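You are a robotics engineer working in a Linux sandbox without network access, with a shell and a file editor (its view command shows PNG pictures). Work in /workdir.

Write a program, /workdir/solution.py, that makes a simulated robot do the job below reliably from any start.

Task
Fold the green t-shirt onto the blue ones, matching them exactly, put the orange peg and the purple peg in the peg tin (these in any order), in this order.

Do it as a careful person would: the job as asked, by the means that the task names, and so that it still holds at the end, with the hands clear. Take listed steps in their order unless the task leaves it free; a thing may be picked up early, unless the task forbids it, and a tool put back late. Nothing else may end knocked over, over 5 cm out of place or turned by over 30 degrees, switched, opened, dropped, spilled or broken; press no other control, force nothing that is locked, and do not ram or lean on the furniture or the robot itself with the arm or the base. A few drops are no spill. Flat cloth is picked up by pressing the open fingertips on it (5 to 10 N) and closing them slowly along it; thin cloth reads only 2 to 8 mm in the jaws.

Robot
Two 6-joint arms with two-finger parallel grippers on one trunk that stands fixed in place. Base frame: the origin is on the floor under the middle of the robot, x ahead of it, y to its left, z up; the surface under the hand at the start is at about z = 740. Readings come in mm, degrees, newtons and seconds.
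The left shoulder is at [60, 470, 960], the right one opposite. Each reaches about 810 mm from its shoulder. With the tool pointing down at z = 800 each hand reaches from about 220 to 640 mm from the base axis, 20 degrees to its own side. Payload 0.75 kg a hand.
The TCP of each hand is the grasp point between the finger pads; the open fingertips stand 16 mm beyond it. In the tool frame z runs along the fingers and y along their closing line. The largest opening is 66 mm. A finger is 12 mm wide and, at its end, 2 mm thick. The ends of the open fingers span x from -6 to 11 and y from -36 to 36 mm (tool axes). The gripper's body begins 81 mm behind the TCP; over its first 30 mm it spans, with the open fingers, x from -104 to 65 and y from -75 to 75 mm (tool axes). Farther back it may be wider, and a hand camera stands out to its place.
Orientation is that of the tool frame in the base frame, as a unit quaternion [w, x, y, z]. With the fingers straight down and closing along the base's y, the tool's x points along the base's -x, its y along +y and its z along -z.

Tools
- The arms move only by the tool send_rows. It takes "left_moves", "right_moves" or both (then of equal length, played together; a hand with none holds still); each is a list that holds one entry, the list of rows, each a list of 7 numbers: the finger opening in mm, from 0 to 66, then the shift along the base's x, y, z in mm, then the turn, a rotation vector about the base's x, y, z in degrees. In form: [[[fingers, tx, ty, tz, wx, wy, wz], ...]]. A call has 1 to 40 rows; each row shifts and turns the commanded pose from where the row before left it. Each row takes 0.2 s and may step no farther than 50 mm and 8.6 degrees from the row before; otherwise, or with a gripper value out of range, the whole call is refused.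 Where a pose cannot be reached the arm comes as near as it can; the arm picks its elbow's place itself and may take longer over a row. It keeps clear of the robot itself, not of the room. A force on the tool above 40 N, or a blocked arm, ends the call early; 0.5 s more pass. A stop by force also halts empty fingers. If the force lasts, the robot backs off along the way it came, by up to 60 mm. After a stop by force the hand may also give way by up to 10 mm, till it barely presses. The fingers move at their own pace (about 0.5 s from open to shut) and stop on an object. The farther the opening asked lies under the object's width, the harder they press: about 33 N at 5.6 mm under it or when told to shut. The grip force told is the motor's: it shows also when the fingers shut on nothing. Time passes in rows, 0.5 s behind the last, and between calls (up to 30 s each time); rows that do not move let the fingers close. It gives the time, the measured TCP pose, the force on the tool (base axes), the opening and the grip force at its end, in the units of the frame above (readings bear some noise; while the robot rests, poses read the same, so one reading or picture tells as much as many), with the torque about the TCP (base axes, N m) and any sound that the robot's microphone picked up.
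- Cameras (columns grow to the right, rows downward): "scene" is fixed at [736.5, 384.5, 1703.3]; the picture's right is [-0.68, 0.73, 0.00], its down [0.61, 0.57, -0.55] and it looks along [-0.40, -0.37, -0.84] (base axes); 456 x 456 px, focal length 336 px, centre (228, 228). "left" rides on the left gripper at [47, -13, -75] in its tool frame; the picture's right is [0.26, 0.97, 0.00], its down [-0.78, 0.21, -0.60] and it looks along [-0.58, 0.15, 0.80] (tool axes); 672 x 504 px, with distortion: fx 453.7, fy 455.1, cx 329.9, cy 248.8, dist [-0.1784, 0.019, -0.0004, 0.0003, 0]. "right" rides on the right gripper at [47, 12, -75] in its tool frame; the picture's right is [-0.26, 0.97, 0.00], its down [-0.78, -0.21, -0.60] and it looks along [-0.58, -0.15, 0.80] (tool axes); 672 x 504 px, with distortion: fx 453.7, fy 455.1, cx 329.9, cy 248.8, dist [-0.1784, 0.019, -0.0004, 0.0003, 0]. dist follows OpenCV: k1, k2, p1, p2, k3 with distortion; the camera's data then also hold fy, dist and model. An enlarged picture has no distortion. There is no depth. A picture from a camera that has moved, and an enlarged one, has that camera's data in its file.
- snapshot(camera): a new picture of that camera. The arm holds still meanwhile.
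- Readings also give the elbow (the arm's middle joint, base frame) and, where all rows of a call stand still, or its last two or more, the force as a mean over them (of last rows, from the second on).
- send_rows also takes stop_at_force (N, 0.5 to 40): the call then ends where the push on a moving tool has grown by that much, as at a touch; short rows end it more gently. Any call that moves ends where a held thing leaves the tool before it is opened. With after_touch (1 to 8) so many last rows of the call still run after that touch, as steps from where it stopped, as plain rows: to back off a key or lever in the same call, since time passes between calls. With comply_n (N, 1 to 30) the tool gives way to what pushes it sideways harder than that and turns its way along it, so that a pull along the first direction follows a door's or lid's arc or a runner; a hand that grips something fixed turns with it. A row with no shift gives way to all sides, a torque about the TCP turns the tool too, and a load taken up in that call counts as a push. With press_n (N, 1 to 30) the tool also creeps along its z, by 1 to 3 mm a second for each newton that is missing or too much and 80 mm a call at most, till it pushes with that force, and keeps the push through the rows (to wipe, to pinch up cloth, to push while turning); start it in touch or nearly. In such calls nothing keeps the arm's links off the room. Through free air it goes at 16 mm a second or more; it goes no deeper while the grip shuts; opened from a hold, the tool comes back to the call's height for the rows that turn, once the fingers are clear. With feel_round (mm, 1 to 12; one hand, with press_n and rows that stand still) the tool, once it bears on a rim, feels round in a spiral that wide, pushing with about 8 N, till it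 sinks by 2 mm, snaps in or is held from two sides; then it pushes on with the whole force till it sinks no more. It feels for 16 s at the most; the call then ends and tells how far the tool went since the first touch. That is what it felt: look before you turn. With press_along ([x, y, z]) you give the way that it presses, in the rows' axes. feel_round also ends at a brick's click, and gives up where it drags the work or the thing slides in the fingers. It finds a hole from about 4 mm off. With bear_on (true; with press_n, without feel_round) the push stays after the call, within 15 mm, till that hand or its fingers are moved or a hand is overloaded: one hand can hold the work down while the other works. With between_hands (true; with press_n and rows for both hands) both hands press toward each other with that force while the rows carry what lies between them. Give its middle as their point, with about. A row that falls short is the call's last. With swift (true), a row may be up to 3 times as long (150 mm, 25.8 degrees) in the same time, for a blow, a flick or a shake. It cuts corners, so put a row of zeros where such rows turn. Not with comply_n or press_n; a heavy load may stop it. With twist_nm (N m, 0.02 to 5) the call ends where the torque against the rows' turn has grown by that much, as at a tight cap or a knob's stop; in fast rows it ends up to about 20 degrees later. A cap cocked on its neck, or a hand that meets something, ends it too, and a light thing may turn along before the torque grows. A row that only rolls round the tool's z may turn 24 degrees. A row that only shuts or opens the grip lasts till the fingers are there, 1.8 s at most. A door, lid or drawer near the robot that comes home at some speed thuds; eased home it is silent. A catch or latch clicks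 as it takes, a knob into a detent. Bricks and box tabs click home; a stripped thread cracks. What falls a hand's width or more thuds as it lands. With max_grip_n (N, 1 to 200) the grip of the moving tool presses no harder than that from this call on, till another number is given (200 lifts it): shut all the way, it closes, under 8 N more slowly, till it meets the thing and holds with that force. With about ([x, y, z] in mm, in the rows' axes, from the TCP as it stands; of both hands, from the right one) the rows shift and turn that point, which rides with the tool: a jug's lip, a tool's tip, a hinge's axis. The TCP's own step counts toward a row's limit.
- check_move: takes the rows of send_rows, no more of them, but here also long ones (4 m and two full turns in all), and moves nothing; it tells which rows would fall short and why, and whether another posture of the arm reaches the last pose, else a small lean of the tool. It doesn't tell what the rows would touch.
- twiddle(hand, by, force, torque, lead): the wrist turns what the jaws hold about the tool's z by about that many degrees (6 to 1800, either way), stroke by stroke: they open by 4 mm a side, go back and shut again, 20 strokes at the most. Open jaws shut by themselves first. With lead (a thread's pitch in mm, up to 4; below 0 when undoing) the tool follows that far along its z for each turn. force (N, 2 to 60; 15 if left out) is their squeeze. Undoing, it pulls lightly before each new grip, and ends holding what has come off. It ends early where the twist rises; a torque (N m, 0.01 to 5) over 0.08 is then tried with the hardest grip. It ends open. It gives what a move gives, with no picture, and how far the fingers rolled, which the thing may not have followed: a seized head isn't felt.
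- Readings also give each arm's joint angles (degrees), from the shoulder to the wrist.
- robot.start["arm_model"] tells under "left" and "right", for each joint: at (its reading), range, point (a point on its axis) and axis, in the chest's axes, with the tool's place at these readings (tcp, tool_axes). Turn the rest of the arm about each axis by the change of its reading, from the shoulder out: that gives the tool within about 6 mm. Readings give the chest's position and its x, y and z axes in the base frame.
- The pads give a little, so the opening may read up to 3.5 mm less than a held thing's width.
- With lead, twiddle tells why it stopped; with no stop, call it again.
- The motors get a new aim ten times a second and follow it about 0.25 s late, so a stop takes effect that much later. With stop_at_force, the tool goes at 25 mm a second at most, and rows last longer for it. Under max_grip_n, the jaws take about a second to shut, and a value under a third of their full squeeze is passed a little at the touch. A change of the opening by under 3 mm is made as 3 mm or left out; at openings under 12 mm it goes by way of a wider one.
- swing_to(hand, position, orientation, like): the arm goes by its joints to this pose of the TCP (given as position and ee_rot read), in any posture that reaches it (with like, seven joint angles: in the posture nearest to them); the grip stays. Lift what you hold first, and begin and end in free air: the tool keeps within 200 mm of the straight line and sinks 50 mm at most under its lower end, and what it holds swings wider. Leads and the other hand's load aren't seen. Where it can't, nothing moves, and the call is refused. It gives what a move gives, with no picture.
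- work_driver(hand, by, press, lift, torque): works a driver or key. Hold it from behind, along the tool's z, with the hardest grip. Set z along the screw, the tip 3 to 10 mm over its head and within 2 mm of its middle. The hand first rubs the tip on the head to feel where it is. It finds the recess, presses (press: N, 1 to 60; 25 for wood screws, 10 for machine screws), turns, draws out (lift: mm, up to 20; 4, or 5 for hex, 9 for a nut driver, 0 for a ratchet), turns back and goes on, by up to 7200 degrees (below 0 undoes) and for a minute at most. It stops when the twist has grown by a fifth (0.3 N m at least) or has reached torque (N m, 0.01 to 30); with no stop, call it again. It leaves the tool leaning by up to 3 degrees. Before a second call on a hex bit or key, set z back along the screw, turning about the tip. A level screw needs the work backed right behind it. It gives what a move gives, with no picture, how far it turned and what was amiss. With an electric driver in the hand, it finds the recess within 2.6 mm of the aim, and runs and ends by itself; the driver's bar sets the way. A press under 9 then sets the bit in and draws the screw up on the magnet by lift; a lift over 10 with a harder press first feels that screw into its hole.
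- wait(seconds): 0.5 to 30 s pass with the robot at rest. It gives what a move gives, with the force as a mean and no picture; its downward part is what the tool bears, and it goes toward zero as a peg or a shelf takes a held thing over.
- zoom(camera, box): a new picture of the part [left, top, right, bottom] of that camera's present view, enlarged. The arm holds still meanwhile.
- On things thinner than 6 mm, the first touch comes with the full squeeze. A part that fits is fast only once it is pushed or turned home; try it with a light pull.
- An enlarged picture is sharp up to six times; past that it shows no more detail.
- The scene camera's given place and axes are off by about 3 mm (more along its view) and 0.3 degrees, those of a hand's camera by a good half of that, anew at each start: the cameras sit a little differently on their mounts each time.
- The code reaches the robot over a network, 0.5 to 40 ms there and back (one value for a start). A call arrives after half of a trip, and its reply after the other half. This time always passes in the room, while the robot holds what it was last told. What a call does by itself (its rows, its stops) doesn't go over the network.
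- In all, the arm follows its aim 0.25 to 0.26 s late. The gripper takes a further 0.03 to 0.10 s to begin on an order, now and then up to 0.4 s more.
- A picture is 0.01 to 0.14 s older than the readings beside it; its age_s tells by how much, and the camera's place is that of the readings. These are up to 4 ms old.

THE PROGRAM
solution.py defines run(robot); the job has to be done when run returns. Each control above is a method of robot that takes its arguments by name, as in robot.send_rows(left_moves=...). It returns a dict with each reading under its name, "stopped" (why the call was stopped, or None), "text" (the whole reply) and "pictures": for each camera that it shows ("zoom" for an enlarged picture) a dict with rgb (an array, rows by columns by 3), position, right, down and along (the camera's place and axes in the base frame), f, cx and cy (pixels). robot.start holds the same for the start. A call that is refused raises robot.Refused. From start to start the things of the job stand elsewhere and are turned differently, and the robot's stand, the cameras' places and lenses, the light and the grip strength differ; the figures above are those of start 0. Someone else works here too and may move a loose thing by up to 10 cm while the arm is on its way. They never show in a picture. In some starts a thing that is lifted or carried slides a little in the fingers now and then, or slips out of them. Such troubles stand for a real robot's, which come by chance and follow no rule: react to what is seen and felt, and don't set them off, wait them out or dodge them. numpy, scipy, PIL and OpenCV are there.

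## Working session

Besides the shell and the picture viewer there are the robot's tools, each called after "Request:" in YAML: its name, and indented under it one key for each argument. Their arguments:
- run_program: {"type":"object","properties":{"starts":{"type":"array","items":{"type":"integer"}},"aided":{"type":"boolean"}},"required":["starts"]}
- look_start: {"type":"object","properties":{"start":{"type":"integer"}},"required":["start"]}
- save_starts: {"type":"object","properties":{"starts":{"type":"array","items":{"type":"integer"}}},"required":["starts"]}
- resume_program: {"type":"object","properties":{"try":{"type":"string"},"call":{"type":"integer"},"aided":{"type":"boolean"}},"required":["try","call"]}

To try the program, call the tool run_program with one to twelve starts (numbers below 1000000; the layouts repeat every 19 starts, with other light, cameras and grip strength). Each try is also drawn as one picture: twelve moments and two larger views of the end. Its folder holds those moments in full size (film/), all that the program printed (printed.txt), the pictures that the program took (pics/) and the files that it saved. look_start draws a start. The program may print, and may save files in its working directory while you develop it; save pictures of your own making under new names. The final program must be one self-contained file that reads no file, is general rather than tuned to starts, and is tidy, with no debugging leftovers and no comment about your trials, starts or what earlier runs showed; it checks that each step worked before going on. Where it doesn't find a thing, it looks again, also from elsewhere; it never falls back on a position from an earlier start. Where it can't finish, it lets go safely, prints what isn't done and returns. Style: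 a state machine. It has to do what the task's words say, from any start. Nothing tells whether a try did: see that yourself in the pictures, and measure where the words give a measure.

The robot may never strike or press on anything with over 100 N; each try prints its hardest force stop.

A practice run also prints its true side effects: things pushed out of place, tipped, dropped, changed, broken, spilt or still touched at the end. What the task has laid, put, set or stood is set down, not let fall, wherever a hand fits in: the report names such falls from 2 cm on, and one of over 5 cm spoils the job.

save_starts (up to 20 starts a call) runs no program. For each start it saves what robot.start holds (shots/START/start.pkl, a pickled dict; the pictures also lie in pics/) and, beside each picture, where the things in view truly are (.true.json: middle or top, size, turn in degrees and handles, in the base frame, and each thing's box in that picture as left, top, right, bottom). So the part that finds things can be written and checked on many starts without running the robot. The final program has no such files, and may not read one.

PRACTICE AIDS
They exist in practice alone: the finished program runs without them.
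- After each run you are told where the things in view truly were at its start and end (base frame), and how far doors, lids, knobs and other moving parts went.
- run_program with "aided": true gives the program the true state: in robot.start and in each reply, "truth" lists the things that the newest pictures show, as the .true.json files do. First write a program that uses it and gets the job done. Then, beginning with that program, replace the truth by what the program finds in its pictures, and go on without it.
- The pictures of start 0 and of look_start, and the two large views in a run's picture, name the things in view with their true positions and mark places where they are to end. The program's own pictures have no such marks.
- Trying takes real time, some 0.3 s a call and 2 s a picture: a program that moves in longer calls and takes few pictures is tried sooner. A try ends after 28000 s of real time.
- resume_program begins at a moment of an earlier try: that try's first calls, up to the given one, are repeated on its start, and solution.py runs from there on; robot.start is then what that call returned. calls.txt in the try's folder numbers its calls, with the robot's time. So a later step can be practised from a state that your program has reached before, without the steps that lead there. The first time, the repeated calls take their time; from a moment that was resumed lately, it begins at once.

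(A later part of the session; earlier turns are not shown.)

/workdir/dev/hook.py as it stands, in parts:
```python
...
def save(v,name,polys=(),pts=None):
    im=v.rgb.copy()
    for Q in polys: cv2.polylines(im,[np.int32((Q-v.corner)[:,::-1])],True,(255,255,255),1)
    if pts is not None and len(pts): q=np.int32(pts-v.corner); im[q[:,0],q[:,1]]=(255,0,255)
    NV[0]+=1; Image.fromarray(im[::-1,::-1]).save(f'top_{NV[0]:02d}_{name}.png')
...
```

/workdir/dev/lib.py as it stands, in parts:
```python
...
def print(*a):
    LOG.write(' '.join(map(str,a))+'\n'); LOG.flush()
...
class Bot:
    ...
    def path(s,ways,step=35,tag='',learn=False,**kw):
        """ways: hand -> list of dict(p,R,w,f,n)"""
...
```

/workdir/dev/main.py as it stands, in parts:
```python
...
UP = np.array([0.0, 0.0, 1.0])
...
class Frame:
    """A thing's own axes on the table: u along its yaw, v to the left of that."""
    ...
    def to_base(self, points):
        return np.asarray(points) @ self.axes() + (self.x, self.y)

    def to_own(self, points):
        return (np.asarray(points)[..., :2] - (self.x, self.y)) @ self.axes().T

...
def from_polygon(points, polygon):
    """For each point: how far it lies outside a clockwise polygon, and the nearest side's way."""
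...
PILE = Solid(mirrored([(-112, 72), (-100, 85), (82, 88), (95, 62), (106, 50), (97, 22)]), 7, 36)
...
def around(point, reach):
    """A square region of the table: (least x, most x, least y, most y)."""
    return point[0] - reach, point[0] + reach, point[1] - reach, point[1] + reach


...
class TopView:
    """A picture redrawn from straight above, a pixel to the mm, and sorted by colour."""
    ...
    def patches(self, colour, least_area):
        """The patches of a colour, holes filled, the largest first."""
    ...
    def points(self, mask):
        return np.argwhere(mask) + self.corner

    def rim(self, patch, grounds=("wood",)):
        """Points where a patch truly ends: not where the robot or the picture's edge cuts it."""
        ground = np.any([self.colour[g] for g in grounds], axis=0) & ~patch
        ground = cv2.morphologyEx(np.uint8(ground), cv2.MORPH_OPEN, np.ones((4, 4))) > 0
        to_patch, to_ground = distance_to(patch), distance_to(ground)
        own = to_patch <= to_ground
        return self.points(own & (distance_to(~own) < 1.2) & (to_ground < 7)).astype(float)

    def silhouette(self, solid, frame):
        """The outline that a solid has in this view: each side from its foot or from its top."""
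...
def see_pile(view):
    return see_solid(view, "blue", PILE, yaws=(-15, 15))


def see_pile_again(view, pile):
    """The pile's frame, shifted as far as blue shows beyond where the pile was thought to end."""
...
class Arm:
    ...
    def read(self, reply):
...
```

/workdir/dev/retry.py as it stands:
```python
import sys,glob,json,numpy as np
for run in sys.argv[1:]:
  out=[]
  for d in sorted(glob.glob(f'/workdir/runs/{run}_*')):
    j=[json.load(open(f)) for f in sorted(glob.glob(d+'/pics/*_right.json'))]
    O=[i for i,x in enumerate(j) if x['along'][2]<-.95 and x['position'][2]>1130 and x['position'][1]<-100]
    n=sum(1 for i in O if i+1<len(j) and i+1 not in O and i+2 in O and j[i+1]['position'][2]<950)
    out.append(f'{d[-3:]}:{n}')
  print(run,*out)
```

Request:
run_program:
  starts: [651,652,653,654,655,656,657,658,659,660,661,662]
  aided: false

```text
start 651: the program ran to its end; ended at 375 s after 214 calls; force stops 0; side effects: none; picture: runs/054_start651/film.png
truly, at the start (base frame, mm): green t-shirt middle [413.0, -120.0, 742.0], its own corners (two of the hem, then the upper outer ends) [[181.0, -287.0, 742.0], [182.0, 46.0, 742.0], [528.0, 132.0, 743.0], [528.0, -373.0, 743.0]], the middle of its top edge [616.0, -120.0, 742.0], 100% lying open; orange peg middle [336.0, 382.0, 748.0], turned -137.0 degrees; wash tin top [509.0, -520.0, 744.0], turned -89.0 degrees; purple peg middle [229.0, 132.0, 748.0], turned -179.0 degrees; peg tin middle [509.0, -520.0, 762.0], turned -89.0 degrees; folded blue t-shirt middle [299.0, -535.0, 771.0], turned -96.0 degrees; folded blue t-shirt middle [297.0, -537.0, 750.0], turned -98.0 degrees
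truly, at the end (base frame, mm): green t-shirt middle [300.0, -522.0, 796.0], its own corners (two of the hem, then the upper outer ends) [[413.0, -472.0, 786.0], [382.0, -571.0, 788.0], [327.0, -472.0, 795.0], [315.0, -547.0, 790.0]], the middle of its top edge [395.0, -539.0, 795.0], 24% lying open; orange peg middle [490.0, -514.0, 752.0], turned 93.0 degrees; wash tin top [509.0, -520.0, 744.0], turned -89.0 degrees; purple peg middle [518.0, -515.0, 752.0], turned 93.0 degrees; peg tin middle [509.0, -520.0, 762.0], turned -89.0 degrees; folded blue t-shirt middle [299.0, -535.0, 771.0], turned -96.0 degrees; folded blue t-shirt middle [297.0, -537.0, 750.0], turned -98.0 degrees; potted basil middle [797.0, -810.0, 822.0], turned -90.0 degrees

start 652: the program ran to its end; ended at 370 s after 218 calls; force stops 0; side effects: none; picture: runs/054_start652/film.png
truly, at the start (base frame, mm): green t-shirt middle [463.0, -120.0, 742.0], its own corners (two of the hem, then the upper outer ends) [[232.0, -287.0, 742.0], [232.0, 46.0, 742.0], [578.0, 132.0, 743.0], [578.0, -372.0, 743.0]], the middle of its top edge [666.0, -120.0, 742.0], 100% lying open; orange peg middle [288.0, 130.0, 748.0], turned 6.0 degrees; wash tin top [663.0, -447.0, 744.0], turned -58.0 degrees; purple peg middle [430.0, 161.0, 748.0], turned -80.0 degrees; folded blue t-shirt middle [346.0, -565.0, 771.0], turned -92.0 degrees; folded blue t-shirt middle [344.0, -564.0, 750.0], turned -94.0 degrees
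truly, at the end (base frame, mm): green t-shirt middle [340.0, -567.0, 794.0], its own corners (two of the hem, then the upper outer ends) [[450.0, -495.0, 788.0], [423.0, -636.0, 787.0], [385.0, -507.0, 797.0], [355.0, -596.0, 790.0]], the middle of its top edge [442.0, -579.0, 789.0], 26% lying open; orange peg middle [673.0, -434.0, 752.0], turned -57.0 degrees; wash tin top [659.0, -449.0, 744.0], turned -58.0 degrees; purple peg middle [648.0, -448.0, 752.0], turned 121.0 degrees; peg tin middle [659.0, -449.0, 762.0], turned -58.0 degrees; folded blue t-shirt middle [346.0, -565.0, 771.0], turned -92.0 degrees; folded blue t-shirt middle [344.0, -564.0, 750.0], turned -94.0 degrees

start 653: the program ran to its end; ended at 302 s after 171 calls; force stops 0; side effects: none; picture: runs/054_start653/film.png
truly, at the start (base frame, mm): green t-shirt middle [435.0, -7.0, 742.0], its own corners (two of the hem, then the upper outer ends) [[203.0, -172.0, 742.0], [205.0, 161.0, 742.0], [551.0, 244.0, 743.0], [549.0, -260.0, 743.0]], the middle of its top edge [638.0, -8.0, 742.0], 100% lying open; orange peg middle [250.0, 306.0, 748.0], turned -179.0 degrees; wash tin top [619.0, -385.0, 744.0], turned -119.0 degrees; purple peg middle [396.0, 241.0, 748.0], turned -29.0 degrees; folded blue t-shirt middle [299.0, -388.0, 771.0], turned -86.0 degrees; folded blue t-shirt middle [300.0, -382.0, 750.0], turned -89.0 degrees
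truly, at the end (base frame, mm): green t-shirt middle [295.0, -381.0, 796.0], its own corners (two of the hem, then the upper outer ends) [[409.0, -336.0, 789.0], [394.0, -427.0, 787.0], [314.0, -329.0, 791.0], [316.0, -456.0, 797.0]], the middle of its top edge [396.0, -378.0, 791.0], 25% lying open; orange peg middle [605.0, -377.0, 752.0], turned 57.0 degrees; wash tin top [617.0, -385.0, 744.0], turned -120.0 degrees; purple peg middle [625.0, -392.0, 752.0], turned -120.0 degrees; folded blue t-shirt middle [299.0, -388.0, 771.0], turned -86.0 degrees; folded blue t-shirt middle [300.0, -382.0, 750.0], turned -89.0 degrees; peg tin middle [617.0, -385.0, 762.0], turned -120.0 degrees

start 654: the program ran to its end; ended at 400 s after 224 calls; force stops 0; side effects: none; picture: runs/054_start654/film.png
truly, at the start (base frame, mm): green t-shirt middle [413.0, -20.0, 742.0], its own corners (two of the hem, then the upper outer ends) [[181.0, -187.0, 742.0], [182.0, 146.0, 742.0], [528.0, 232.0, 743.0], [528.0, -273.0, 743.0]], the middle of its top edge [616.0, -20.0, 742.0], 100% lying open; orange peg middle [311.0, 220.0, 748.0], turned 22.0 degrees; purple peg middle [409.0, 325.0, 748.0], turned -80.0 degrees; peg tin middle [560.0, -358.0, 762.0], turned -89.0 degrees; folded blue t-shirt middle [304.0, -436.0, 771.0], turned -93.0 degrees; folded blue t-shirt middle [303.0, -436.0, 750.0], turned -96.0 degrees
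truly, at the end (base frame, mm): green t-shirt middle [307.0, -429.0, 795.0], its own corners (two of the hem, then the upper outer ends) [[382.0, -387.0, 788.0], [369.0, -474.0, 786.0], [358.0, -366.0, 799.0], [352.0, -472.0, 799.0]], the middle of its top edge [419.0, -448.0, 782.0], 26% lying open; orange peg middle [557.0, -358.0, 752.0], turned -89.0 degrees; wash tin top [564.0, -358.0, 744.0], turned -90.0 degrees; purple peg middle [575.0, -358.0, 752.0], turned 91.0 degrees; folded blue t-shirt middle [304.0, -436.0, 771.0], turned -93.0 degrees; folded blue t-shirt middle [303.0, -436.0, 750.0], turned -96.0 degrees; peg tin middle [564.0, -358.0, 762.0], turned -90.0 degrees

start 655: the program ran to its end; ended at 319 s after 185 calls; force stops 0; side effects: none; picture: runs/054_start655/film.png
truly, at the start (base frame, mm): green t-shirt middle [440.0, -43.0, 742.0], its own corners (two of the hem, then the upper outer ends) [[214.0, -217.0, 742.0], [203.0, 116.0, 742.0], [547.0, 213.0, 743.0], [562.0, -291.0, 742.0]], the middle of its top edge [643.0, -36.0, 742.0], 100% lying open; orange peg middle [298.0, 201.0, 748.0], turned 174.0 degrees; wash tin top [655.0, -368.0, 744.0], turned -78.0 degrees; purple peg middle [581.0, 346.0, 748.0], turned 45.0 degrees; folded blue t-shirt middle [343.0, -493.0, 771.0], turned -91.0 degrees; folded blue t-shirt middle [341.0, -492.0, 750.0], turned -94.0 degrees
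truly, at the end (base frame, mm): green t-shirt middle [329.0, -495.0, 795.0], its own corners (two of the hem, then the upper outer ends) [[427.0, -435.0, 787.0], [411.0, -546.0, 787.0], [365.0, -433.0, 796.0], [358.0, -526.0, 791.0]], the middle of its top edge [434.0, -504.0, 788.0], 26% lying open; orange peg middle [663.0, -377.0, 752.0], turned 90.0 degrees; wash tin top [647.0, -370.0, 744.0], turned -79.0 degrees; purple peg middle [635.0, -374.0, 752.0], turned -85.0 degrees; folded blue t-shirt middle [343.0, -493.0, 771.0], turned -91.0 degrees; folded blue t-shirt middle [341.0, -492.0, 750.0], turned -94.0 degrees; peg tin middle [647.0, -370.0, 762.0], turned -79.0 degrees

start 656: the program ran to its end; ended at 334 s after 184 calls; force stops 0; side effects: none; picture: runs/054_start656/film.png
truly, at the start (base frame, mm): green t-shirt middle [440.0, -49.0, 742.0], its own corners (two of the hem, then the upper outer ends) [[204.0, -209.0, 742.0], [214.0, 124.0, 742.0], [562.0, 199.0, 743.0], [547.0, -305.0, 743.0]], the middle of its top edge [643.0, -55.0, 742.0], 100% lying open; orange peg middle [319.0, 309.0, 748.0], turned 98.0 degrees; wash tin top [670.0, -386.0, 744.0], turned -96.0 degrees; purple peg middle [525.0, 334.0, 748.0], turned -103.0 degrees
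truly, at the end (base frame, mm): green t-shirt middle [340.0, -473.0, 794.0], its own corners (two of the hem, then the upper outer ends) [[443.0, -411.0, 788.0], [430.0, -532.0, 786.0], [371.0, -420.0, 794.0], [350.0, -487.0, 791.0]], the middle of its top edge [439.0, -472.0, 788.0], 25% lying open; orange peg middle [689.0, -393.0, 752.0], turned -104.0 degrees; wash tin top [663.0, -386.0, 744.0], turned -97.0 degrees; purple peg middle [654.0, -381.0, 752.0], turned 86.0 degrees; folded blue t-shirt middle [346.0, -473.0, 771.0], turned -88.0 degrees; folded blue t-shirt middle [345.0, -470.0, 750.0], turned -91.0 degrees; peg tin middle [663.0, -386.0, 762.0], turned -97.0 degrees

start 657: the program ran to its end; ended at 375 s after 222 calls; force stops 0; side effects: none; picture: runs/054_start657/film.png
truly, at the start (base frame, mm): green t-shirt middle [463.0, -70.0, 742.0], its own corners (two of the hem, then the upper outer ends) [[231.0, -237.0, 742.0], [232.0, 96.0, 742.0], [578.0, 182.0, 743.0], [578.0, -323.0, 743.0]], the middle of its top edge [666.0, -70.0, 742.0], 100% lying open; orange peg middle [402.0, 181.0, 748.0], turned -123.0 degrees; wash tin top [607.0, -446.0, 744.0], turned -70.0 degrees; purple peg middle [568.0, 286.0, 748.0], turned 64.0 degrees; folded blue t-shirt middle [346.0, -487.0, 771.0], turned -89.0 degrees; folded blue t-shirt middle [344.0, -484.0, 750.0], turned -91.0 degrees
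truly, at the end (base frame, mm): green t-shirt middle [334.0, -491.0, 795.0], its own corners (two of the hem, then the upper outer ends) [[430.0, -435.0, 787.0], [429.0, -548.0, 787.0], [363.0, -426.0, 800.0], [366.0, -560.0, 799.0]], the middle of its top edge [435.0, -497.0, 789.0], 25% lying open; orange peg middle [621.0, -446.0, 752.0], turned 103.0 degrees; wash tin top [605.0, -447.0, 744.0], turned -71.0 degrees; purple peg middle [595.0, -454.0, 752.0], turned -72.0 degrees; folded blue t-shirt middle [346.0, -487.0, 771.0], turned -88.0 degrees; folded blue t-shirt middle [344.0, -484.0, 750.0], turned -91.0 degrees; peg tin middle [605.0, -447.0, 762.0], turned -71.0 degrees

start 658: the program ran to its end; ended at 398 s after 235 calls; force stops 0; side effects: none; picture: runs/054_start658/film.png
truly, at the start (base frame, mm): green t-shirt middle [413.0, -20.0, 742.0], its own corners (two of the hem, then the upper outer ends) [[182.0, -187.0, 742.0], [182.0, 146.0, 742.0], [528.0, 232.0, 743.0], [528.0, -272.0, 743.0]], the middle of its top edge [616.0, -20.0, 742.0], 100% lying open; orange peg middle [284.0, 188.0, 748.0], turned 148.0 degrees; wash tin top [559.0, -361.0, 744.0], turned -90.0 degrees; purple peg middle [538.0, 329.0, 748.0], turned 50.0 degrees; peg tin middle [559.0, -361.0, 762.0], turned -90.0 degrees; folded blue t-shirt middle [295.0, -390.0, 771.0], turned -89.0 degrees; folded blue t-shirt middle [293.0, -387.0, 750.0], turned -92.0 degrees; potted basil middle [797.0, -710.0, 822.0], turned -90.0 degrees
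truly, at the end (base frame, mm): green t-shirt middle [301.0, -394.0, 795.0], its own corners (two of the hem, then the upper outer ends) [[407.0, -362.0, 786.0], [379.0, -457.0, 788.0], [352.0, -347.0, 800.0], [327.0, -414.0, 791.0]], the middle of its top edge [401.0, -400.0, 796.0], 25% lying open; orange peg middle [570.0, -365.0, 752.0], turned -92.0 degrees; wash tin top [557.0, -362.0, 744.0], turned -91.0 degrees; purple peg middle [542.0, -357.0, 752.0], turned -97.0 degrees; peg tin middle [557.0, -362.0, 762.0], turned -91.0 degrees; folded blue t-shirt middle [295.0, -390.0, 771.0], turned -89.0 degrees; folded blue t-shirt middle [293.0, -387.0, 750.0], turned -92.0 degrees

start 659: the program ran to its end; ended at 376 s after 220 calls; force stops 0; side effects: none; picture: runs/054_start659/film.png
truly, at the start (base frame, mm): green t-shirt middle [485.0, -169.0, 742.0], its own corners (two of the hem, then the upper outer ends) [[250.0, -330.0, 742.0], [257.0, 2.0, 742.0], [606.0, 80.0, 743.0], [594.0, -424.0, 743.0]], the middle of its top edge [688.0, -174.0, 742.0], 100% lying open; orange peg middle [401.0, 99.0, 748.0], turned 128.0 degrees; wash tin top [652.0, -477.0, 744.0], turned -83.0 degrees; purple peg middle [359.0, 218.0, 748.0], turned -62.0 degrees; folded blue t-shirt middle [358.0, -564.0, 771.0], turned -89.0 degrees; folded blue t-shirt middle [356.0, -561.0, 750.0], turned -91.0 degrees; peg tin middle [652.0, -477.0, 762.0], turned -83.0 degrees
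truly, at the end (base frame, mm): green t-shirt middle [348.0, -557.0, 794.0], its own corners (two of the hem, then the upper outer ends) [[444.0, -492.0, 789.0], [441.0, -590.0, 789.0], [382.0, -498.0, 791.0], [367.0, -571.0, 792.0]], the middle of its top edge [452.0, -556.0, 791.0], 26% lying open; orange peg middle [642.0, -481.0, 752.0], turned -82.0 degrees; wash tin top [651.0, -477.0, 744.0], turned -83.0 degrees; purple peg middle [668.0, -479.0, 752.0], turned 93.0 degrees; peg tin middle [651.0, -477.0, 762.0], turned -83.0 degrees; folded blue t-shirt middle [358.0, -565.0, 771.0], turned -89.0 degrees; folded blue t-shirt middle [356.0, -561.0, 750.0], turned -91.0 degrees

start 660: the program ran to its end; ended at 373 s after 206 calls; force stops 0; side effects: none; picture: runs/054_start660/film.png
truly, at the start (base frame, mm): green t-shirt middle [443.0, -56.0, 742.0], its own corners (two of the hem, then the upper outer ends) [[195.0, -197.0, 742.0], [230.0, 134.0, 742.0], [584.0, 183.0, 743.0], [531.0, -319.0, 743.0]], the middle of its top edge [645.0, -77.0, 742.0], 100% lying open; orange peg middle [288.0, 283.0, 748.0], turned 65.0 degrees; wash tin top [522.0, -514.0, 744.0], turned -69.0 degrees; purple peg middle [469.0, 214.0, 748.0], turned -121.0 degrees; peg tin middle [522.0, -514.0, 762.0], turned -69.0 degrees; folded blue t-shirt middle [304.0, -519.0, 771.0], turned -84.0 degrees; folded blue t-shirt middle [305.0, -512.0, 750.0], turned -87.0 degrees
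truly, at the end (base frame, mm): green t-shirt middle [312.0, -519.0, 793.0], its own corners (two of the hem, then the upper outer ends) [[428.0, -435.0, 787.0], [407.0, -591.0, 787.0], [349.0, -469.0, 786.0], [330.0, -538.0, 790.0]], the middle of its top edge [413.0, -520.0, 788.0], 29% lying open; orange peg middle [525.0, -512.0, 752.0], turned -71.0 degrees; wash tin top [522.0, -514.0, 744.0], turned -69.0 degrees; purple peg middle [500.0, -524.0, 752.0], turned 111.0 degrees; folded blue t-shirt middle [304.0, -519.0, 771.0], turned -84.0 degrees; folded blue t-shirt middle [305.0, -512.0, 750.0], turned -87.0 degrees; peg tin middle [522.0, -514.0, 762.0], turned -69.0 degrees

start 661: the program ran to its end; ended at 346 s after 203 calls; force stops 0; side effects: none; picture: runs/054_start661/film.png
truly, at the start (base frame, mm): green t-shirt middle [413.0, -120.0, 742.0], its own corners (two of the hem, then the upper outer ends) [[182.0, -287.0, 742.0], [182.0, 46.0, 742.0], [528.0, 132.0, 743.0], [528.0, -372.0, 743.0]], the middle of its top edge [616.0, -120.0, 742.0], 100% lying open; orange peg middle [353.0, 138.0, 748.0], turned -2.0 degrees; wash tin top [532.0, -480.0, 744.0], turned -78.0 degrees; purple peg middle [423.0, 241.0, 748.0], turned -148.0 degrees; folded blue t-shirt middle [295.0, -513.0, 771.0], turned -93.0 degrees; peg tin middle [532.0, -480.0, 762.0], turned -78.0 degrees; folded blue t-shirt middle [293.0, -513.0, 750.0], turned -96.0 degrees
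truly, at the end (base frame, mm): green t-shirt middle [299.0, -509.0, 795.0], its own corners (two of the hem, then the upper outer ends) [[416.0, -459.0, 786.0], [381.0, -590.0, 788.0], [342.0, -464.0, 790.0], [321.0, -530.0, 790.0]], the middle of its top edge [397.0, -526.0, 788.0], 26% lying open; orange peg middle [544.0, -483.0, 752.0], turned -79.0 degrees; wash tin top [532.0, -480.0, 744.0], turned -78.0 degrees; purple peg middle [522.0, -484.0, 752.0], turned 99.0 degrees; folded blue t-shirt middle [295.0, -514.0, 771.0], turned -94.0 degrees; folded blue t-shirt middle [293.0, -513.0, 750.0], turned -96.0 degrees; peg tin middle [532.0, -480.0, 762.0], turned -78.0 degrees

start 662: the program ran to its end; ended at 353 s after 203 calls; force stops 0; side effects: none; picture: runs/054_start662/film.png
truly, at the start (base frame, mm): green t-shirt middle [440.0, -44.0, 742.0], its own corners (two of the hem, then the upper outer ends) [[215.0, -219.0, 742.0], [203.0, 113.0, 742.0], [541.0, 207.0, 758.0], [563.0, -291.0, 744.0]], the middle of its top edge [643.0, -36.0, 742.0], 100% lying open; orange peg middle [369.0, 350.0, 748.0], turned 124.0 degrees; wash tin top [580.0, -418.0, 744.0], turned -72.0 degrees; purple peg middle [504.0, 226.0, 748.0], turned 160.0 degrees; folded blue t-shirt middle [310.0, -431.0, 771.0], turned -86.0 degrees; folded blue t-shirt middle [310.0, -426.0, 750.0], turned -88.0 degrees; peg tin middle [580.0, -418.0, 762.0], turned -72.0 degrees
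truly, at the end (base frame, mm): green t-shirt middle [309.0, -437.0, 795.0], its own corners (two of the hem, then the upper outer ends) [[402.0, -364.0, 787.0], [390.0, -501.0, 792.0], [339.0, -377.0, 796.0], [337.0, -462.0, 791.0]], the middle of its top edge [414.0, -442.0, 789.0], 25% lying open; orange peg middle [600.0, -413.0, 752.0], turned -75.0 degrees; wash tin top [581.0, -418.0, 744.0], turned -73.0 degrees; purple peg middle [573.0, -418.0, 752.0], turned 106.0 degrees; peg tin middle [581.0, -418.0, 762.0], turned -73.0 degrees; folded blue t-shirt middle [310.0, -431.0, 771.0], turned -86.0 degrees; folded blue t-shirt middle [310.0, -426.0, 750.0], turned -88.0 degrees; potted basil middle [797.0, -760.0, 822.0], turned -90.0 degrees
```

```bash
cd /workdir; cmp solution.py dev/final_d.py && echo same; python3 dev/retry.py 054; python3 dev/ends.py 054 $(seq 651 662); python3 dev/judge.py 054 both; cat runs/054_*/printed.txt | head
```

```text
same
054 651:1 652:1 653:1 654:2 655:1 656:1 657:1 658:2 659:1 660:1 661:1 662:1
651 v+14 w178 s0 c0 > v+11 w178 s0 c0
652 v-1 w187 s9 c125 > v-4 w191 s0 c1
653 v+7 w174 s0 c2 > v+4 w178 s0 c8
654 v+7 w174 s8 c27 > v+2 w178 s5 c28
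655 v-1 w181 s9 c18 > v-8 w184 s0 c0
656 v+3 w185 s10 c36 > v-5 w186 s0 c100
657 v-3 w177 s10 c17 > v-7 w176 s5 c7
658 v-7 w188 s8 c142 > v-10 w193 s5 c5
659 v+6 w185 s8 c9 > v+4 w186 s0 c13
660 v+2 w200 s6 c11 > v-5 w207 s0 c1
661 v+2 w192 s0 c46 > v-5 w197 s0 c12
662 v+5 w176 s11 c5 > v-11 w187 s0 c3
651 5 strokes 1 over n,r,f,l [-13 -16  -8   6] size [208 178] yaw -2 fill 0.88 showing 0 creases 0 dz -19
652 6 strokes 1 over n,r,f,l [-11   5  -7  -3] size [211 191] yaw -1 fill 0.88 showing 0 creases 1 dz -12
653 7 strokes 1 over n,r,f,l [-9 -9 -2 -1] size [218 178] yaw -5 fill 0.78 showing 0 creases 8 dz -5
654 8 strokes 1 over n,r,f,l [-11  -7   1  -4] size [219 178] yaw -5 fill 0.91 showing 5 creases 28 dz -9
655 9 strokes 1 over n,r,f,l [  0   5 -15 -10] size [214 184] yaw -3 fill 0.77 showing 0 creases 0 dz -11
656 10 strokes 1 over n,r,f,l [-7  3 -9 -6] size [214 186] yaw -3 fill 0.79 showing 0 creases 100 dz -6
657 11 strokes 1 over n,r,f,l [ -4   1 -16 -14] size [209 176] yaw -2 fill 0.89 showing 5 creases 7 dz -11
658 12 strokes 1 over n,r,f,l [-13  12   6  -8] size [223 193] yaw -8 fill 0.76 showing 5 creases 5 dz -13
659 13 strokes 1 over n,r,f,l [ -5  -5 -13   3] size [211 186] yaw 0 fill 0.78 showing 0 creases 13 dz -8
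660 14 strokes 1 over n,r,f,l [-17  13  10   4] size [222 207] yaw -4 fill 0.78 showing 0 creases 1 dz -4
661 15 strokes 1 over n,r,f,l [-18   9   7  -1] size [218 197] yaw -8 fill 0.90 showing 0 creases 12 dz -19
662 16 strokes 1 over n,r,f,l [-14  10   3 -13] size [218 187] yaw -6 fill 0.88 showing 0 creases 3 dz -16
mean [-10.2   1.7  -3.5  -3.9 215.2 186.7   1.2] sd [5.2 9.  8.6 6.1 4.7 8.7 2.2]
```

View /workdir/pics/v.png

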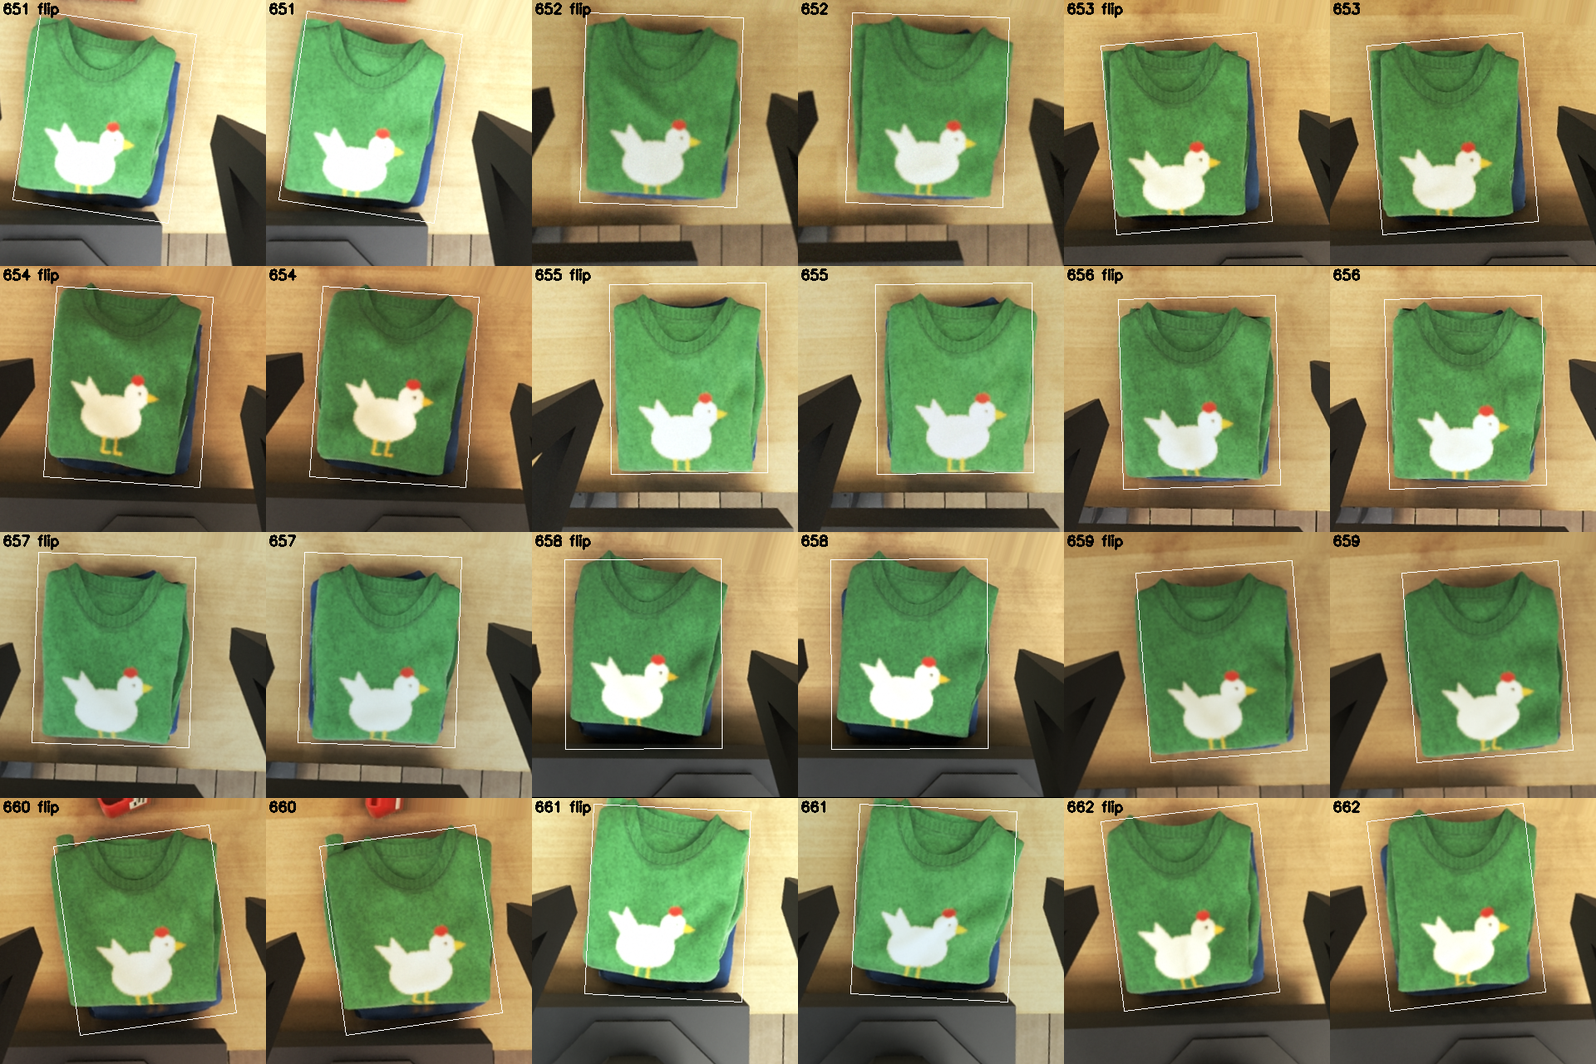

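```bash
cd /workdir && cmp solution.py dev/final_d.py && echo same && wc -l solution.py && ls && ls dev && cat dev/judge.py && cat dev/ends.py
```

```text
same
1447 solution.py
__pycache__
dev
dev_old44
pics
runs
shots
solution.py
start0
cal.py
design.py
e.py
endm.py
ends.py
fake.py
final_a.py
final_b.py
final_c.py
final_d.py
flip.py
fuzz.py
grip.py
hemo.py
hemw.py
hook.py
judge.py
kin.py
land.py
lay.py
lib.py
lib0.py
main.py
mk.sh
multi.py
neck.py
off.py
old30
old49
old50
old51
old53
p1_base.py
p2_see.py
p3_move.py
p4_job.py
peek.py
pk.py
pk.sh
pre.py
probe.py
recal.py
retry.py
rs.py
sep.py
seq.py
show.py
stg.py
strips.py
strk.py
tidy.py
view.py
vv.py
wid.py
yaw.py
"""python3 dev/judge.py RUN : measures + sheet from the pictures of runs without hooks"""
import sys,glob,json,re; sys.path.insert(0,'/workdir/dev')
exec(open('/workdir/dev/main.py').read())
from PIL import Image
from view import sheet
def load(f):
    d=json.load(open(f)); p={k:(np.array(v) if isinstance(v,list) else v) for k,v in d.items()}; p['rgb']=np.array(Image.open(f[:-4]+'png').convert('RGB')); return p
fs=[]; rows=[]
for d in sorted(glob.glob(f'/workdir/runs/{sys.argv[1]}_*'),key=lambda d:int(d.split('start')[1])):
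    s=d.split('start')[1]; O=[]
    for f in sorted(glob.glob(d+'/pics/*_right.json')):
        j=json.load(open(f))
        if j['along'][2]<-.95 and j['position'][2]>1130 and j['position'][1]<-100: O.append(f)
    P=[load(f) for f in O]; top=P[-1]['position']
    same=[p for p in P if np.linalg.norm((p['position']-top)[:2])<45]
    isb=[bool(TopView(p,around(top,190),30).patches('blue',22000)) for p in same]
    blue=[p for p,b in zip(same,isb) if b][-1]; ends=[p for p,b in zip(same,isb) if not b]
    v=TopView(blue,around(top,190),30); pile=see_pile(v); rim=v.rim(v.patches('blue',9000)[0],PILE.grounds)[::3]
    def miss(x): return from_polygon(v.eye[:2]+(rim-v.eye[:2])*(1+x[3]/400),v.silhouette(PILE,Frame(*x[:3])))[0]
    x=least_squares(miss,[pile.x,pile.y,pile.yaw,0],loss='cauchy',f_scale=3).x; pile=Frame(*x[:3]); dz=x[3]-4
    out=[]
    for k,p in enumerate((ends[0],ends[-1])):
        p=dict(p,position=p['position']+dz*UP); v=TopView(p,around(top,190),55); q=see_pile_again(v,pile); e=see_extent(v,q); hs=see_held_side(v,q); sh=hs.showing
        im=v.rgb.copy(); cv2.polylines(im,[np.int32((q.to_base(FOLDED/2*np.array([(1,1),(1,-1),(-1,-1),(-1,1)]))-v.corner)[:,::-1])],True,(255,255,255),1)
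        im=np.ascontiguousarray(im[::-1,::-1][30:-30,30:-30]); cv2.putText(im,s+('' if k else ' flip'),(3,16),0,.55,(0,0,0),2)
        if k or len(sys.argv)>2: fs.append(im)
    Q=q.to_own(v.points(v.patches('green',9000)[0])); r=cv2.minAreaRect(np.float32(Q)); ov=np.r_[-FOLDED/2-e[0],e[1]-FOLDED/2]
    print(s,int(s)%19,'strokes',len(ends)-1,'over n,r,f,l',np.round(ov).astype(int),'size',np.round(e[1]-e[0]).astype(int),'yaw %.0f'%((r[2]+45)%90-45),'fill %.2f'%(len(Q)/r[1][0]/r[1][1]),'showing %.0f'%sh,'creases',hs.creases,'dz %.0f'%dz)
    rows.append(np.r_[ov,e[1]-e[0],sh])
print('mean',np.round(np.mean(rows,0),1),'sd',np.round(np.std(rows,0),1))
sheet(fs,'/workdir/pics/v.png',w=266 if len(sys.argv)>2 else 380,n=6 if len(sys.argv)>2 else 4)
"""python3 dev/ends.py RUN START.. : every look at the stack of a pure run"""
import sys,glob,json; sys.path.insert(0,'/workdir/dev')
exec(open('/workdir/dev/main.py').read())
from PIL import Image
from view import sheet
def load(f):
    d=json.load(open(f)); p={k:(np.array(v) if isinstance(v,list) else v) for k,v in d.items()}; p['rgb']=np.array(Image.open(f[:-4]+'png').convert('RGB')); return p
fs=[]
for s in sys.argv[2:]:
    d=glob.glob(f'/workdir/runs/{sys.argv[1]}_start{s}')[0]; O=[]
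    for f in sorted(glob.glob(d+'/pics/*_right.json')):
        j=json.load(open(f))
        if j['along'][2]<-.95 and j['position'][2]>1130 and j['position'][1]<-100: O.append(f)
    P=[load(f) for f in O]; top=P[-1]['position']
    same=[p for p in P if np.linalg.norm((p['position']-top)[:2])<45]
    isb=[bool(TopView(p,around(top,190),30).patches('blue',22000)) for p in same]
    blue=[p for p,b in zip(same,isb) if b][-1]; ends=[p for p,b in zip(same,isb) if not b]
    v=TopView(blue,around(top,190),30); pile=see_pile(v); rim=v.rim(v.patches('blue',9000)[0],PILE.grounds)[::3]
    def miss(x): return from_polygon(v.eye[:2]+(rim-v.eye[:2])*(1+x[3]/400),v.silhouette(PILE,Frame(*x[:3])))[0]
    x=least_squares(miss,[pile.x,pile.y,pile.yaw,0],loss='cauchy',f_scale=3).x; pile=Frame(*x[:3]); dz=x[3]-4; out=[]
    for k,p in enumerate(ends):
        p=dict(p,position=p['position']+dz*UP); v=TopView(p,around(top,190),55); q=see_pile_again(v,pile); e=see_extent(v,q); hs=see_held_side(v,q)
        out.append('v%+.0f w%.0f s%.0f c%d'%(e[:,1].mean(),np.ptp(e[:,1]),hs.showing,hs.creases))
        im=np.ascontiguousarray(v.rgb[::-1,::-1][30:-30,30:-30]); cv2.putText(im,f'{s} {k}',(3,16),0,.55,(0,0,0),2); fs.append(im)
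    print(s,' > '.join(out))
sheet(fs,'/workdir/pics/v.png',w=320,n=5)
```

```bash
cd /workdir && ls runs/054_start660 runs/054_start660/film && cat > dev/close.py <<'EOF'
"""python3 dev/close.py RUN START : enlarged last look at the stack, with the pile's outline and a 15 mm band"""
import sys,glob,json; sys.path.insert(0,'/workdir/dev')
exec(open('/workdir/dev/main.py').read())
from PIL import Image
def load(f):
    d=json.load(open(f)); p={k:(np.array(v) if isinstance(v,list) else v) for k,v in d.items()}; p['rgb']=np.array(Image.open(f[:-4]+'png').convert('RGB')); return p
s=sys.argv[2]
d=glob.glob(f'/workdir/runs/{sys.argv[1]}_start{s}')[0]; O=[]
for f in sorted(glob.glob(d+'/pics/*_right.json')):
    j=json.load(open(f))
    if j['along'][2]<-.95 and j['position'][2]>1130 and j['position'][1]<-100: O.append(f)
P=[load(f) for f in O]; top=P[-1]['position']
same=[p for p in P if np.linalg.norm((p['position']-top)[:2])<45]
isb=[bool(TopView(p,around(top,190),30).patches('blue',22000)) for p in same]
blue=[p for p,b in zip(same,isb) if b][-1]; ends=[p for p,b in zip(same,isb) if not b]
v=TopView(blue,around(top,190),30); pile=see_pile(v); rim=v.rim(v.patches('blue',9000)[0],PILE.grounds)[::3]
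def miss(x): return from_polygon(v.eye[:2]+(rim-v.eye[:2])*(1+x[3]/400),v.silhouette(PILE,Frame(*x[:3])))[0]
x=least_squares(miss,[pile.x,pile.y,pile.yaw,0],loss='cauchy',f_scale=3).x; pile=Frame(*x[:3]); dz=x[3]-4
p=ends[-1]; p=dict(p,position=p['position']+dz*UP); v=TopView(p,around(top,190),55); q=see_pile_again(v,pile)
K=3; im=cv2.resize(v.rgb,None,fx=K,fy=K,interpolation=cv2.INTER_CUBIC)
sq=np.array([(1,1),(1,-1),(-1,-1),(-1,1)])
for g,c in ((0,(255,255,255)),(15,(255,0,0))):
    cv2.polylines(im,[np.int32(K*(q.to_base((FOLDED/2+g)*sq)-v.corner)[:,::-1])],True,c,1)
im=np.ascontiguousarray(im[::-1,::-1][30*K:-30*K,30*K:-30*K]); Image.fromarray(im).save('/workdir/pics/close.png')
Q=q.to_own(v.points(v.patches('green',9000)[0]))
for u in range(-120,131,10):
    m=abs(Q[:,0]-u)<3
    if m.any(): print(u, np.round([Q[m,1].min(),Q[m,1].max()]))
print(FOLDED)
EOF
python3 dev/close.py 054 660
```

```text
runs/054_start660:
calls.txt
film
film.png
pics
printed.txt
solution.py

runs/054_start660/film:
00_0s.png
01_23s.png
02_46s.png
03_65s.png
04_85s.png
05_104s.png
06_134s.png
07_162s.png
08_206s.png
09_250s.png
10_319s.png
11_373s.png
-100 [-80. -57.]
-90 [-84.  77.]
-80 [-84.  93.]
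-70 [-87.  92.]
-60 [-88.  92.]
-50 [-91.  92.]
-40 [-94.  93.]
-30 [-96.  95.]
-20 [-97.  97.]
-10 [-99.  98.]
0 [-100.   99.]
10 [-101.   99.]
20 [-101.   99.]
30 [-100.  100.]
40 [-103.   99.]
50 [-105.   98.]
60 [-106.   97.]
70 [-107.   94.]
80 [-109.   90.]
90 [-109.   90.]
100 [-98.  88.]
110 [-77.  86.]
120 [36. 86.]
[229. 189.]
```

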